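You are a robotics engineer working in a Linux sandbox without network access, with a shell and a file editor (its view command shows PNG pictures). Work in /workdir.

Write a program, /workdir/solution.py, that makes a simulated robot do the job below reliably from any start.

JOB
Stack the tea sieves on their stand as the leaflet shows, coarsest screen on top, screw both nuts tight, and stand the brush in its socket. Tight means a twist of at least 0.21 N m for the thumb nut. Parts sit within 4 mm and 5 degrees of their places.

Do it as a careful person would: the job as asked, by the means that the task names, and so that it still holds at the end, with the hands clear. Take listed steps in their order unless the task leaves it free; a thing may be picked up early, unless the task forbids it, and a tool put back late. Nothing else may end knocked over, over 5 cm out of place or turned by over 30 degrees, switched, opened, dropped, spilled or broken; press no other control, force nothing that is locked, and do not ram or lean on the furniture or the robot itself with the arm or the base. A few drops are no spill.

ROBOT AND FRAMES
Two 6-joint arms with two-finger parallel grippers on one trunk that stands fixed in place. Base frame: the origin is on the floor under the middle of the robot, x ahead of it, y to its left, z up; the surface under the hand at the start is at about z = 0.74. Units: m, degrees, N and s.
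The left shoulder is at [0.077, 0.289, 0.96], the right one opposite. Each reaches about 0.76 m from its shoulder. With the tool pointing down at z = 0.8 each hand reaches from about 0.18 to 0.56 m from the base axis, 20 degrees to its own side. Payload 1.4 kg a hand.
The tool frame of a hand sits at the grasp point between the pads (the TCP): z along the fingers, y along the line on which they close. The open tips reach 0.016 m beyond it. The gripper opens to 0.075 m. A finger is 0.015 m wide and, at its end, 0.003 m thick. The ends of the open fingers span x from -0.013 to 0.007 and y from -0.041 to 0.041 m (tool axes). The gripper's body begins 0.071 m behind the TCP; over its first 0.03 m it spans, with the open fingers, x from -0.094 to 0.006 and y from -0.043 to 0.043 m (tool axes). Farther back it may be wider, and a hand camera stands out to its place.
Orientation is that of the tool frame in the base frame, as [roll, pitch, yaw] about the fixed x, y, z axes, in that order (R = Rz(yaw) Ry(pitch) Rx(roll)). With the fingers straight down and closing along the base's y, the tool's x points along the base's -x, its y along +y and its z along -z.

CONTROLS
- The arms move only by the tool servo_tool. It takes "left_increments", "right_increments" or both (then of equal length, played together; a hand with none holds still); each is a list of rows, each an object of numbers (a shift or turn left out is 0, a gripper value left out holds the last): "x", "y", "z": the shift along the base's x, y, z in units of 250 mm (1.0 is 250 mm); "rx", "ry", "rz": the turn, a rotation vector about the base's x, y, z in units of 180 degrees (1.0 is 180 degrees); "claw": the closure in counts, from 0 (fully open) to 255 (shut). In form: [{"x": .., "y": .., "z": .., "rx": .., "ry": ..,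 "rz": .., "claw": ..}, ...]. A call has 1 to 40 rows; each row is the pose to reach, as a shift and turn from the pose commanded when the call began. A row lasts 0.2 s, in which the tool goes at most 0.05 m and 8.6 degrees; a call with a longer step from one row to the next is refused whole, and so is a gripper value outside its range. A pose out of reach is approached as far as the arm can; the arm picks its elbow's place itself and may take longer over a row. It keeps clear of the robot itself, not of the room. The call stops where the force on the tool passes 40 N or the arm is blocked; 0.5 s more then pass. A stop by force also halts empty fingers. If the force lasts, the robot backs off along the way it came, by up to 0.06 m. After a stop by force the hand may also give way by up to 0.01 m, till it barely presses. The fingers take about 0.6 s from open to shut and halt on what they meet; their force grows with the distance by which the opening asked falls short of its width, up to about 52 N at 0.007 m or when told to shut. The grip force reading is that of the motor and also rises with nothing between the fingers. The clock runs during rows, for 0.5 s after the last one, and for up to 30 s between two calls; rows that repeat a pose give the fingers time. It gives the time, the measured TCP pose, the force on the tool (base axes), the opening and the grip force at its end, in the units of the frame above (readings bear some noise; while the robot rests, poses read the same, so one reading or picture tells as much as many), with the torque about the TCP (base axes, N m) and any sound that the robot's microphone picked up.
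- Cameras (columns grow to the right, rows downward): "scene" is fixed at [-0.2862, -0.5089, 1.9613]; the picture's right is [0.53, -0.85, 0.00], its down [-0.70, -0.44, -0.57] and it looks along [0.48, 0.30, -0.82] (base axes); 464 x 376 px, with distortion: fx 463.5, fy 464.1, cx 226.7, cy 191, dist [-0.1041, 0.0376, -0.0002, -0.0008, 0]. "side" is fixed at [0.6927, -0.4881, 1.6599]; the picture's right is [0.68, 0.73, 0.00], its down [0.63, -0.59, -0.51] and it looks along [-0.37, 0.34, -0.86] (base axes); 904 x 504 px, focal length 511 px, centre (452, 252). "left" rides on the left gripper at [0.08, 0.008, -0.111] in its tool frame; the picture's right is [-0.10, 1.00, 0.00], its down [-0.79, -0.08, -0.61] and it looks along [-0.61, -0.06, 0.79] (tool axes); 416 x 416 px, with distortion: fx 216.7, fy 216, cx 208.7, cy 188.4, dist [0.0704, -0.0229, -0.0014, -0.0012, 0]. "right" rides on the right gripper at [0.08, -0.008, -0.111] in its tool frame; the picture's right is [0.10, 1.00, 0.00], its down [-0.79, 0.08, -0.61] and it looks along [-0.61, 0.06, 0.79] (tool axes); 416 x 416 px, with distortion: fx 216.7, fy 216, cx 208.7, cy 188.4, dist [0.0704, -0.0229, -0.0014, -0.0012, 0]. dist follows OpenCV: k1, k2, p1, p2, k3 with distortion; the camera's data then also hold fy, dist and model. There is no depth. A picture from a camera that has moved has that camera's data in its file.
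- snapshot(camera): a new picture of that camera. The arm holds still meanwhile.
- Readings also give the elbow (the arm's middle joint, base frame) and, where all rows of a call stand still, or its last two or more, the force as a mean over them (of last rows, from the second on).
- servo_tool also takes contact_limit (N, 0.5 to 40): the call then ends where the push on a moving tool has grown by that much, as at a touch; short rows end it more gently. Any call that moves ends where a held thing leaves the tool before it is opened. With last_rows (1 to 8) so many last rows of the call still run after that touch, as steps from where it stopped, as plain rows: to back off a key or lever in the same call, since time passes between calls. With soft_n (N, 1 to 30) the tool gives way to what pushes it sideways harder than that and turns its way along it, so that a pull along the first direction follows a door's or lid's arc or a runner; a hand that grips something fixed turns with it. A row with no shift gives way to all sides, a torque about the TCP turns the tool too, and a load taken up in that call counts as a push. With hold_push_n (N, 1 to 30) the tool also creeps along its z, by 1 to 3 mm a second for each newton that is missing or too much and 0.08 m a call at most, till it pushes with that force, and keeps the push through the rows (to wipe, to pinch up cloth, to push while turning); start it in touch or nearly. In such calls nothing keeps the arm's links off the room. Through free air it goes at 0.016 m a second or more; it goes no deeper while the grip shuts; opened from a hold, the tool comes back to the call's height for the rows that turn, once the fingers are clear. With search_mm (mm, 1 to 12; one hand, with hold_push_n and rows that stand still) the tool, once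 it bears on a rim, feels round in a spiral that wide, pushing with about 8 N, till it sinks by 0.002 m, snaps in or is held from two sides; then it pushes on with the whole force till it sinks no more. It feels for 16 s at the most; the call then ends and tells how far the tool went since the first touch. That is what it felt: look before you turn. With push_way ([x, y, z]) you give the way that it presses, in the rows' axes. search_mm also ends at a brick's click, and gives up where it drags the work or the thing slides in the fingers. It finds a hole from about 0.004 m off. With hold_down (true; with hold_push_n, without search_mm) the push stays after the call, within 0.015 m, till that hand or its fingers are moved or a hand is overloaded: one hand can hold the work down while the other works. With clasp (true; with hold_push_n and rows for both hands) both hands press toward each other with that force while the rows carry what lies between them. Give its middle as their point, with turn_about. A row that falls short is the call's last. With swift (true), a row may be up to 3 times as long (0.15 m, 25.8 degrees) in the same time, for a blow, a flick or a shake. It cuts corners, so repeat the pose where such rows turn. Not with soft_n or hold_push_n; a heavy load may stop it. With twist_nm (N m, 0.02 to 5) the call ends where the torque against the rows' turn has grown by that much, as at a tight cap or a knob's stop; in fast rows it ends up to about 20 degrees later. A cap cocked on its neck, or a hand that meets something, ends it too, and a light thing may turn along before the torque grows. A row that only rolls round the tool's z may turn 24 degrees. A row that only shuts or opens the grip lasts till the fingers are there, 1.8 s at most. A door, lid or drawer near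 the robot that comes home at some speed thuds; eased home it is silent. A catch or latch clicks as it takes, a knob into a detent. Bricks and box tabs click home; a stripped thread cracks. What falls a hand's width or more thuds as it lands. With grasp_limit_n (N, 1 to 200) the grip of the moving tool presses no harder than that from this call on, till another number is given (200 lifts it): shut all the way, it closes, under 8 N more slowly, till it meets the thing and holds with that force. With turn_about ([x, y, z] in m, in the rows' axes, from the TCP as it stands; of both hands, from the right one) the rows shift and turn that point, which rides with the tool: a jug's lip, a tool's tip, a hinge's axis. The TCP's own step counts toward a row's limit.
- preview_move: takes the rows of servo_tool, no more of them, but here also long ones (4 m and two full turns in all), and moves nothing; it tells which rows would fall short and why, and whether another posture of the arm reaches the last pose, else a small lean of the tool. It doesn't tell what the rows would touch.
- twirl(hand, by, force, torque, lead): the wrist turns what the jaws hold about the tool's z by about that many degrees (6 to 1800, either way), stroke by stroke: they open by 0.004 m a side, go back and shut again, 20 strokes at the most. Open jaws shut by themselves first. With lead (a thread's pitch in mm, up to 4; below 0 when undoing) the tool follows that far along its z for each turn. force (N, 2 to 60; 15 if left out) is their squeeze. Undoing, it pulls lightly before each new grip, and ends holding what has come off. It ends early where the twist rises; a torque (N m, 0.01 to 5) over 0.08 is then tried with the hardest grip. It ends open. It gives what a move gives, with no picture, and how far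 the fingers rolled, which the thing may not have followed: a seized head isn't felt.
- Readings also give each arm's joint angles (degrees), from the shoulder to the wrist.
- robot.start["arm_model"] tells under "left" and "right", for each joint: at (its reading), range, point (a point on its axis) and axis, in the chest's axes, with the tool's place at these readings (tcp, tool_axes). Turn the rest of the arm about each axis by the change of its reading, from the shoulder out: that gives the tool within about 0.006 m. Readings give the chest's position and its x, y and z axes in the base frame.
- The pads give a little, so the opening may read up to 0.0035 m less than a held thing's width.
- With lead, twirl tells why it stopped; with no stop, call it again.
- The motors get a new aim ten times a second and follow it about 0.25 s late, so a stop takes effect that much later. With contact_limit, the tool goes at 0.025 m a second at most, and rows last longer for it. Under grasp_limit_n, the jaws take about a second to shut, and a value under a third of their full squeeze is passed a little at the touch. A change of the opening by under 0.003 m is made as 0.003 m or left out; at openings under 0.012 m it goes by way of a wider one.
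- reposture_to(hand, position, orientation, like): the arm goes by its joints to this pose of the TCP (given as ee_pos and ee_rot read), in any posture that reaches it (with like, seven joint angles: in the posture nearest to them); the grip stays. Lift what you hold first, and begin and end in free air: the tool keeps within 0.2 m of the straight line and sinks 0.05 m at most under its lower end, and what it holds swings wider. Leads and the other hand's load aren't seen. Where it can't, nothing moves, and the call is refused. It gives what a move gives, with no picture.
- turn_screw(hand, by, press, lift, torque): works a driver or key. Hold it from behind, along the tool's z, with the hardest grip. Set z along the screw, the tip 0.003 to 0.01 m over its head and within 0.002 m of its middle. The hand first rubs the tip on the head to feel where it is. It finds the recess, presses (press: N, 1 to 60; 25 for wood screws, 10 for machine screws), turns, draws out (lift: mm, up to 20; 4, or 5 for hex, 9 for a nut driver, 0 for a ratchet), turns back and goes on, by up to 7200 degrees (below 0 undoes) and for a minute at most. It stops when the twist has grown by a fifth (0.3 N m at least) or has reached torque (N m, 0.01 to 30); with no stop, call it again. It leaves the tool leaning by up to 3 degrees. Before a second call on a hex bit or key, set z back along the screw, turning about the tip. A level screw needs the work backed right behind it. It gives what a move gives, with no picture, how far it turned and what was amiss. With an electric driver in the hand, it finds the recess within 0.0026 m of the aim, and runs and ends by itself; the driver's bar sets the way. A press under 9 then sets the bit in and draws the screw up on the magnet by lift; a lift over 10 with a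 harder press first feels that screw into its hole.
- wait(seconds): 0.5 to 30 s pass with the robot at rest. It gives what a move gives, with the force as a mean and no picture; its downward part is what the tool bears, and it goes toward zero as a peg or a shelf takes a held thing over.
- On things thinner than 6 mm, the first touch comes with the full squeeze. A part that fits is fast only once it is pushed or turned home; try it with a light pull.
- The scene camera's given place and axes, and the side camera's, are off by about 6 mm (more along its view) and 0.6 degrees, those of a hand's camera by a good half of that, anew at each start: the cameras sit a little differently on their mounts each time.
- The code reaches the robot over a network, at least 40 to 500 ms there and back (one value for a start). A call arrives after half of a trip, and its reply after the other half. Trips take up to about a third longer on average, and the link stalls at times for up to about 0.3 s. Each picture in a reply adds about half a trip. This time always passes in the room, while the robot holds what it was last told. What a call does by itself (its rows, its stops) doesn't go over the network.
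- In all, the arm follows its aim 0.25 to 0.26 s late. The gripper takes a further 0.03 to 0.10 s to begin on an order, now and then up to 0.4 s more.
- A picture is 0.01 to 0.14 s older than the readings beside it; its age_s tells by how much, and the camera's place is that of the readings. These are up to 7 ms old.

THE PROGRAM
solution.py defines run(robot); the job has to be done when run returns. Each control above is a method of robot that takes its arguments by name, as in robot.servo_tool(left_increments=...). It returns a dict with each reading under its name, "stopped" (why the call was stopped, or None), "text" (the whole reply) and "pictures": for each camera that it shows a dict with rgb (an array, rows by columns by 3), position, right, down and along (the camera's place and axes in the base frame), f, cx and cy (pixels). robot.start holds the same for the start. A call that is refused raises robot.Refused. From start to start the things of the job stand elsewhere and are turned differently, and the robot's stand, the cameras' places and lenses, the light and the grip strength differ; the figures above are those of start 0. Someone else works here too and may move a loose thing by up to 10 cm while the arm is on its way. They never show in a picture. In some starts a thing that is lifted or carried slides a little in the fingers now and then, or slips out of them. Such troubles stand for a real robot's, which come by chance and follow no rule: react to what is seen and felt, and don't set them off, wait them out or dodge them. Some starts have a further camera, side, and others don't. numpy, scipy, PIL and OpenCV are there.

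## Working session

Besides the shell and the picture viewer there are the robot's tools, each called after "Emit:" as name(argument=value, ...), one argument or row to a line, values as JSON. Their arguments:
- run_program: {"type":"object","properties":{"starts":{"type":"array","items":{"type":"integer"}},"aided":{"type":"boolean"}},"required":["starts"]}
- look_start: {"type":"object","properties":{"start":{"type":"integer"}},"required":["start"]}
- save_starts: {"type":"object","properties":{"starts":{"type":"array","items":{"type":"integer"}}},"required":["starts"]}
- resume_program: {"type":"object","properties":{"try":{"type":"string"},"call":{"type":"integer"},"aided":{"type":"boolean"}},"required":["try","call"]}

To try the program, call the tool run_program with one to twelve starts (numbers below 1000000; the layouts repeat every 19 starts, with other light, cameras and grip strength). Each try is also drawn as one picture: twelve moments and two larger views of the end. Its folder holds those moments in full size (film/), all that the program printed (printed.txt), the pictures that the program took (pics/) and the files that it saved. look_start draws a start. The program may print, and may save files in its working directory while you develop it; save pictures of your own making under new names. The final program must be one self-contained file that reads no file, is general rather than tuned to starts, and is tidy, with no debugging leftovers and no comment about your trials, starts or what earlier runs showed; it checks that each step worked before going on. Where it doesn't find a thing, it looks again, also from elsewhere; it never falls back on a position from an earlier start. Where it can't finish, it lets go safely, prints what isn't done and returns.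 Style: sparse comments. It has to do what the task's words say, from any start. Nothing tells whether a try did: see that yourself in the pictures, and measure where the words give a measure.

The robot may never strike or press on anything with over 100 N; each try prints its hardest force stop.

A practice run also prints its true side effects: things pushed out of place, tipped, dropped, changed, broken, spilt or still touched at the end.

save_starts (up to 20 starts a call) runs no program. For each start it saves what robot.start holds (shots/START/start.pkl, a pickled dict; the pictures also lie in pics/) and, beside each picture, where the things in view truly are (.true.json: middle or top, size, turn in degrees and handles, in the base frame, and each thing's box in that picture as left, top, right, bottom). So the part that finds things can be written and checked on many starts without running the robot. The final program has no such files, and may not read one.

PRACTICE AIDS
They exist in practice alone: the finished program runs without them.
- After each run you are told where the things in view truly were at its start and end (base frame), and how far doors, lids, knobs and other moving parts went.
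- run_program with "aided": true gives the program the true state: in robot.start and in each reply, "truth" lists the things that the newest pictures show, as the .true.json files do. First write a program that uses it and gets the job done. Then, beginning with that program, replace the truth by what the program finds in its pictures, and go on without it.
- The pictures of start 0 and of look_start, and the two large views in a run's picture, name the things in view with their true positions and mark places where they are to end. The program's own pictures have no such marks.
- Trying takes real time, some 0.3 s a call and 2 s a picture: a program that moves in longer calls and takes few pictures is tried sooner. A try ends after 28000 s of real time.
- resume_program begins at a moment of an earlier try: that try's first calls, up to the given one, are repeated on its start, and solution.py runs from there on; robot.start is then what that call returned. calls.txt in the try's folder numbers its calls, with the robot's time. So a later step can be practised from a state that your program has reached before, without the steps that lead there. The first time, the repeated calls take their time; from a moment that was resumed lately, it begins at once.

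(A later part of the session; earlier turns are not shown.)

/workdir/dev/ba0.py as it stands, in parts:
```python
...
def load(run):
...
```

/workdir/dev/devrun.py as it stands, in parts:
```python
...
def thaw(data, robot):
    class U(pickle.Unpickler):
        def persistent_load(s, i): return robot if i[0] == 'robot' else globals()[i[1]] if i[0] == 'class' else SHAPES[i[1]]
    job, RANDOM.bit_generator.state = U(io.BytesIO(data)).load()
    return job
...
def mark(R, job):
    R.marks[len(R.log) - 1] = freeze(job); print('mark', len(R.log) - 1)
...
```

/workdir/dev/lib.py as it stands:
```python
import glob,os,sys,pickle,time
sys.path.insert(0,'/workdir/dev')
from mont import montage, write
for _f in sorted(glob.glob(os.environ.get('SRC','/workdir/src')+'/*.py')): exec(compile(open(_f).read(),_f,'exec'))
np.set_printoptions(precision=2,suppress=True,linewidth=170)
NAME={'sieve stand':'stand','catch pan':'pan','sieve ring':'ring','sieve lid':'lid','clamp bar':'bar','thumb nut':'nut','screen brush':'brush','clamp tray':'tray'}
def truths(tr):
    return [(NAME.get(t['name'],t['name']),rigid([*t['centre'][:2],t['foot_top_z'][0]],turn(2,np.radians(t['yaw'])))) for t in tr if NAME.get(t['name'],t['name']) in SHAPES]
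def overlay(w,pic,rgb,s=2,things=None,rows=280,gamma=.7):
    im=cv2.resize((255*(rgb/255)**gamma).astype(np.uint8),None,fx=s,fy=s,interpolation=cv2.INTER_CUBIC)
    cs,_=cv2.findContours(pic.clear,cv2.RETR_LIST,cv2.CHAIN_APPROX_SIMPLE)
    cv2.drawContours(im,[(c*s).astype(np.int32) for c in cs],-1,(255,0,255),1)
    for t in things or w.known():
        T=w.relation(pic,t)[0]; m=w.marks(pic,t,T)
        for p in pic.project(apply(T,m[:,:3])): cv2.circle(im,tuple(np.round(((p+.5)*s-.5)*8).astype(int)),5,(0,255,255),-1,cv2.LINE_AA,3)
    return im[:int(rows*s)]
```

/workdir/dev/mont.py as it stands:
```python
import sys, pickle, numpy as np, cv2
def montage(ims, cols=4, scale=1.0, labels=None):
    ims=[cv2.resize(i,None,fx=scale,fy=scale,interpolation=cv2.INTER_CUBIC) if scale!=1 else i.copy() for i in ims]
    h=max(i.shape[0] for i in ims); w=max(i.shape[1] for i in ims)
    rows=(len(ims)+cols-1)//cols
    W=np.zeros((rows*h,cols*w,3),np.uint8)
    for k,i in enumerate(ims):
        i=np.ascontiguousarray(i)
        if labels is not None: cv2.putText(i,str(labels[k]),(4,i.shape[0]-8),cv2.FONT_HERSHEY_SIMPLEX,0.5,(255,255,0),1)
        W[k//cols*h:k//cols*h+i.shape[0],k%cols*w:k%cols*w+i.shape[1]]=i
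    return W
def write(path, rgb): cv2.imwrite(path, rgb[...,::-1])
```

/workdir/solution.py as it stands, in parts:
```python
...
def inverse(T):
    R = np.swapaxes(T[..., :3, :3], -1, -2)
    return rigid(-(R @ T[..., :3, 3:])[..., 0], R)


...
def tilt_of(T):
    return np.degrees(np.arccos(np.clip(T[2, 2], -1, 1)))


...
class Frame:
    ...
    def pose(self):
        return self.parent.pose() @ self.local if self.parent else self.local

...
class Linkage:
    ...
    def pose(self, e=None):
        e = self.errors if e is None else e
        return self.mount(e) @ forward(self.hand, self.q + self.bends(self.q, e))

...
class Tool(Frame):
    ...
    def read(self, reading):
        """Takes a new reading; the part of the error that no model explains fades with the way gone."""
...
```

```bash
cd /workdir; cp tmp/final_025.py solution.py; grep -a -n -A42 "^mark 195" runs/027_start106/trace.txt | cut -c1-130; cat > dev/b7.py <<'EOF'
"""b7.py RUN TRUTHRUN|layout: believed minus true places relative to the stand (mm), tilt, at each mark."""
exec(open('/workdir/dev/lib.py').read()); exec(open('/workdir/dev/devrun.py').read())
import json
class Replay: pass
LOG,M=pickle.load(open(f'/workdir/runs/{sys.argv[1]}/log.pkl','rb'))
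tr={}
for f in glob.glob(f'shots/{int(sys.argv[1].split("start")[1])%19}/pics/*.true.json'):
    d=json.load(open(f)); d=d if isinstance(d,list) else d['things']
    for t in d: tr[(t['name'],round(t['centre'][0],2),round(t['centre'][1],2))]=t
TR=truths(tr.values()); S=[T for n,T in TR if n=='stand'][0]
for k in sorted(M)[:10]:
    job=thaw(M[k],Replay())[0]; w=job.world; out=[]; G=S@inverse(w.stand.pose())
    for t in w.things:
        if t.name in ('bar','tray','brush','nut') and t.parent is not w.stand:
            P=G@t.pose(); T=min((T for n,T in TR if n==t.name),key=lambda T:np.linalg.norm(T[:3,3]-P[:3,3]))
            out.append('%s%s(%.0f,%.0f,%.0f;t%.1f)'%(t.name,'!'*t.lost,*(1e3*(P[:3,3]-T[:3,3])),tilt_of(t.pose())))
    print(k,'stand t%.1f'%tilt_of(w.stand.pose()),' '.join(out),'back %.3f'%w.back)
EOF
OMP_NUM_THREADS=1 python dev/b7.py 027_start106
```

```text
85:mark 195
86-Trying again, as the bar is out of reach
87-@195 find bar
88-      recognised bar [423.  92. 760.] tilt 2 0.97
89-      recognised bar [422.  91. 761.] tilt 1 0.96
90-Found bar [422.  91. 761.] tilt 1 0.96
91-Trying again, as the bar is out of reach
92-@200 find bar
93-      recognised bar [422.  92. 760.] tilt 2 0.93
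94-      recognised bar [422.  91. 761.] tilt 2 0.94
95-Found bar [422.  91. 761.] tilt 2 0.94
96-Trying again, as the bar is out of reach
97-@204 bar left [421.  91. 756.] tilt 14 lean 2 az -90
98-   @214 held 0.0376 0.88 tilt 0.6 
99-Trying again, as no way to carry the bar
100-   @216 over [ 1.7  0.8 23.5] tilt 0.1 az -90 roll 0
101-   @223 put down [420.  91. 756.] 0
102-@223 bar left [420.  91. 756.] tilt 14 lean 0 az -90
103-   @231 held 0.0374 0.88 tilt 0.5 
104-Trying again, as no way to carry the bar
105-   @233 over [ 0.7  1.7 22.8] tilt 0.5 az -90 roll 0
106-   @240 put down [420.  91. 756.] 0
107-@240 bar left [419.  91. 756.] tilt 14 lean 0 az -90
108-   @249 held 0.0374 0.89 tilt 0.5 
109-   @250 over [ 2.2  1.6 48.8] tilt 12.7 az -96 roll 12
110-      @258 nudge [ 0.2  1.6 25.5] tilt 12.6 0.88 0.95 3.1
111-      @259 nudge [ 0.3  0.  25.2] tilt 14.0 0.88 0.95 1.1
112-      @260 nudge [-0.1  1.2 25.2] tilt 13.3 0.88 0.95 0.6
113-      @266 nudge [ 1.6  0.8 24.9] tilt 12.7 0.88 0.97 3.0
114-      @267 nudge [-1.1  1.6 24.9] tilt 12.9 0.88 0.97 2.7
115-      @268 nudge [ 0.8  1.1 24.9] tilt 12.7 0.88 0.97 2.2
116-      @275 nudge [-1.4  2.  25.7] tilt 12.7 0.89 0.95 3.6
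117-      @276 nudge [ 2.5  0.4 25.3] tilt 13.6 0.89 0.95 2.9
118-      @277 nudge [ 1.6  1.6 25.5] tilt 13.2 0.89 0.95 1.2
119-      @284 nudge [ 0.3 -0.9 17.7] tilt 12.0 0.88 0.93 1.7
120-      @285 nudge [ 0.4 -0.3 13.5] tilt 12.2 0.88 0.93 -0.8
121-   @288 left True [ 1.2 -0.5  0.8] tilt 0.3 0.97 0.87 
122-mark 288
123-@288 nut left [363.  95. 744.] tilt 36 lean 0 az -7
124-   @297 held 0.029 0.78 tilt 0.2 
125-   @298 over [-0.8 -0.2 28.7] tilt 0.4 az -27 roll 0
126-      @309 nudge [0.7 0.  1.2] tilt 0.3 0.76 0.97 0.6
127-      @310 nudge [0.5 0.1 1. ] tilt 0.3 0.76 0.97 2.1
10 stand t0.0 bar(1,-1,0;t0.2) nut(0,-1,0;t0.0) nut(0,-1,0;t0.0) brush(1,-1,1;t0.2) tray(0,-1,1;t0.3) back 0.662
46 stand t0.1 bar(0,-1,-0;t0.2) nut(-0,-1,0;t0.1) nut(-1,-1,0;t0.0) brush(0,-1,1;t0.2) tray(-1,-1,1;t0.6) back 0.662
67 stand t0.0 bar(-4,-8,-6;t2.7) nut(-0,-1,0;t0.1) nut(-0,-1,0;t0.2) brush(1,-1,1;t0.1) tray(-0,-1,2;t0.7) back 0.662
88 stand t0.1 bar(-4,-8,-6;t2.7) nut(0,-1,0;t0.1) nut(-0,-1,-0;t0.2) brush(1,-1,1;t0.1) tray(-0,-1,2;t0.7) back 0.662
109 stand t0.1 bar(-2,-5,-4;t2.5) nut(-0,-2,0;t0.2) nut(-0,-1,-0;t0.2) brush(1,-1,1;t0.1) tray(-0,-1,2;t0.6) back 0.662
133 stand t0.1 bar(-2,-5,-4;t2.4) nut(-0,-2,0;t0.2) nut(-0,-1,0;t0.2) brush(1,-1,1;t0.1) tray(-0,-1,2;t0.6) back 0.662
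154 stand t0.1 bar(-2,-5,-4;t2.4) nut(-0,-2,0;t0.2) nut(-0,-1,-0;t0.2) brush(1,-1,1;t0.1) tray(-0,-1,2;t0.6) back 0.662
173 stand t0.1 bar(-2,-5,-4;t2.4) nut(-0,-2,0;t0.2) nut(-0,-1,-0;t0.2) brush(1,-1,1;t0.1) tray(-0,-1,2;t0.6) back 0.662
195 stand t0.1 bar(-2,-5,-4;t2.4) nut(-0,-1,0;t0.2) nut(-0,-1,-0;t0.2) brush(1,-1,1;t0.1) tray(-0,-1,2;t0.7) back 0.662
288 stand t0.1 nut(-0,-1,0;t0.4) nut(-1,-1,1;t0.2) brush(0,-1,2;t0.1) tray(-0,-1,2;t0.7) back 0.662
```

```bash
cd /workdir && ls && wc -l src/*.py && cat dev/b5.py dev/b6.py dev/b7.py
```

```text
build.sh
dev
pics
runs
shots
solution.py
src
start0
tmp
  151 src/a_geom.py
  250 src/b_shapes.py
  202 src/c_vision.py
  389 src/d_world.py
  160 src/e_plan.py
  214 src/f_hand.py
  647 src/g_job.py
 2013 total
"""b5.py N...: how many plans the bar has, and how that fares when the estimates are a little off."""
__name__='x'; exec(open('/workdir/dev/t7.py').read())
for s in map(int,sys.argv[1:]):
    out=[]
    for e in range(8):
        job,w=fake(s); rng=np.random.default_rng(e)
        if e:
            for h in job.hands: L=h.tool.parent; L.errors=L.errors+rng.standard_normal(15)*np.sqrt(np.diag(w.P)[L.slots])
        for step in steps(job):
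            _,_,t,seat=step
            if t.name=='bar':
                n=[]
                for w.slack in (0,.0008,.0016,.0024): n.append(len(job.plans(t,resting(t),seat)))
                out.append('/'.join(map(str,n))); break
            t.shape=SHAPES[t.name]; t.hang(w.stand,seat.local,spread(1,1))
    print(s,' '.join(out),flush=True)
"""b6.py RUN: believed minus true places (mm) of the stand and the clamp tray's things at each mark."""
exec(open('/workdir/dev/lib.py').read()); exec(open('/workdir/dev/devrun.py').read())
class Replay: pass
LOG,M=pickle.load(open(f'/workdir/runs/{sys.argv[1]}/log.pkl','rb'))
TR=truths(LOG[0][2]['truth'])
for k in sorted(M):
    job=thaw(M[k],Replay())[0]; w=job.world; out=[]
    for t in w.things:
        if t.name in ('stand','bar','tray','brush','nut','lid') and t.parent is not w.stand:
            T=min((T for n,T in TR if n==t.name),key=lambda T:np.linalg.norm(T[:3,3]-t.place()))
            out.append('%s%s(%.0f,%.0f,%.0f;%.0f)'%(t.name,'!'*t.lost,*(1e3*(t.place()-T[:3,3])),np.degrees(wrap(2*(yaw_of(t.pose())-yaw_of(T))))/2*(not t.shape.round)))
    print(k,' '.join(out))
bar=w.parts[9]
for hand in job.hands:
    print(hand.name,np.degrees(hand.tool.parent.errors[:6]),1e3*hand.tool.parent.errors[6:9])
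seat=Seat(w.stand,rigid((0,0,BAR_SEAT)),STUD_TIP-BAR_SEAT)
print('plans',len(job.plans(bar,resting(bar),seat)),'tilt',tilt_of(bar.pose()),'back',w.back)
for name in ('stand','tray','brush'):
    t=[t for t in w.things if t.name==name][0]; t.known,keep=False,t.known
    if name!='stand': print('without',name,len(job.plans(bar,resting(bar),seat)))
    t.known=keep
"""b7.py RUN TRUTHRUN|layout: believed minus true places relative to the stand (mm), tilt, at each mark."""
exec(open('/workdir/dev/lib.py').read()); exec(open('/workdir/dev/devrun.py').read())
import json
class Replay: pass
LOG,M=pickle.load(open(f'/workdir/runs/{sys.argv[1]}/log.pkl','rb'))
tr={}
for f in glob.glob(f'shots/{int(sys.argv[1].split("start")[1])%19}/pics/*.true.json'):
    d=json.load(open(f)); d=d if isinstance(d,list) else d['things']
    for t in d: tr[(t['name'],round(t['centre'][0],2),round(t['centre'][1],2))]=t
TR=truths(tr.values()); S=[T for n,T in TR if n=='stand'][0]
for k in sorted(M)[:10]:
    job=thaw(M[k],Replay())[0]; w=job.world; out=[]; G=S@inverse(w.stand.pose())
    for t in w.things:
        if t.name in ('bar','tray','brush','nut') and t.parent is not w.stand:
            P=G@t.pose(); T=min((T for n,T in TR if n==t.name),key=lambda T:np.linalg.norm(T[:3,3]-P[:3,3]))
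            out.append('%s%s(%.0f,%.0f,%.0f;t%.1f)'%(t.name,'!'*t.lost,*(1e3*(P[:3,3]-T[:3,3])),tilt_of(t.pose())))
    print(k,'stand t%.1f'%tilt_of(w.stand.pose()),' '.join(out),'back %.3f'%w.back)
```

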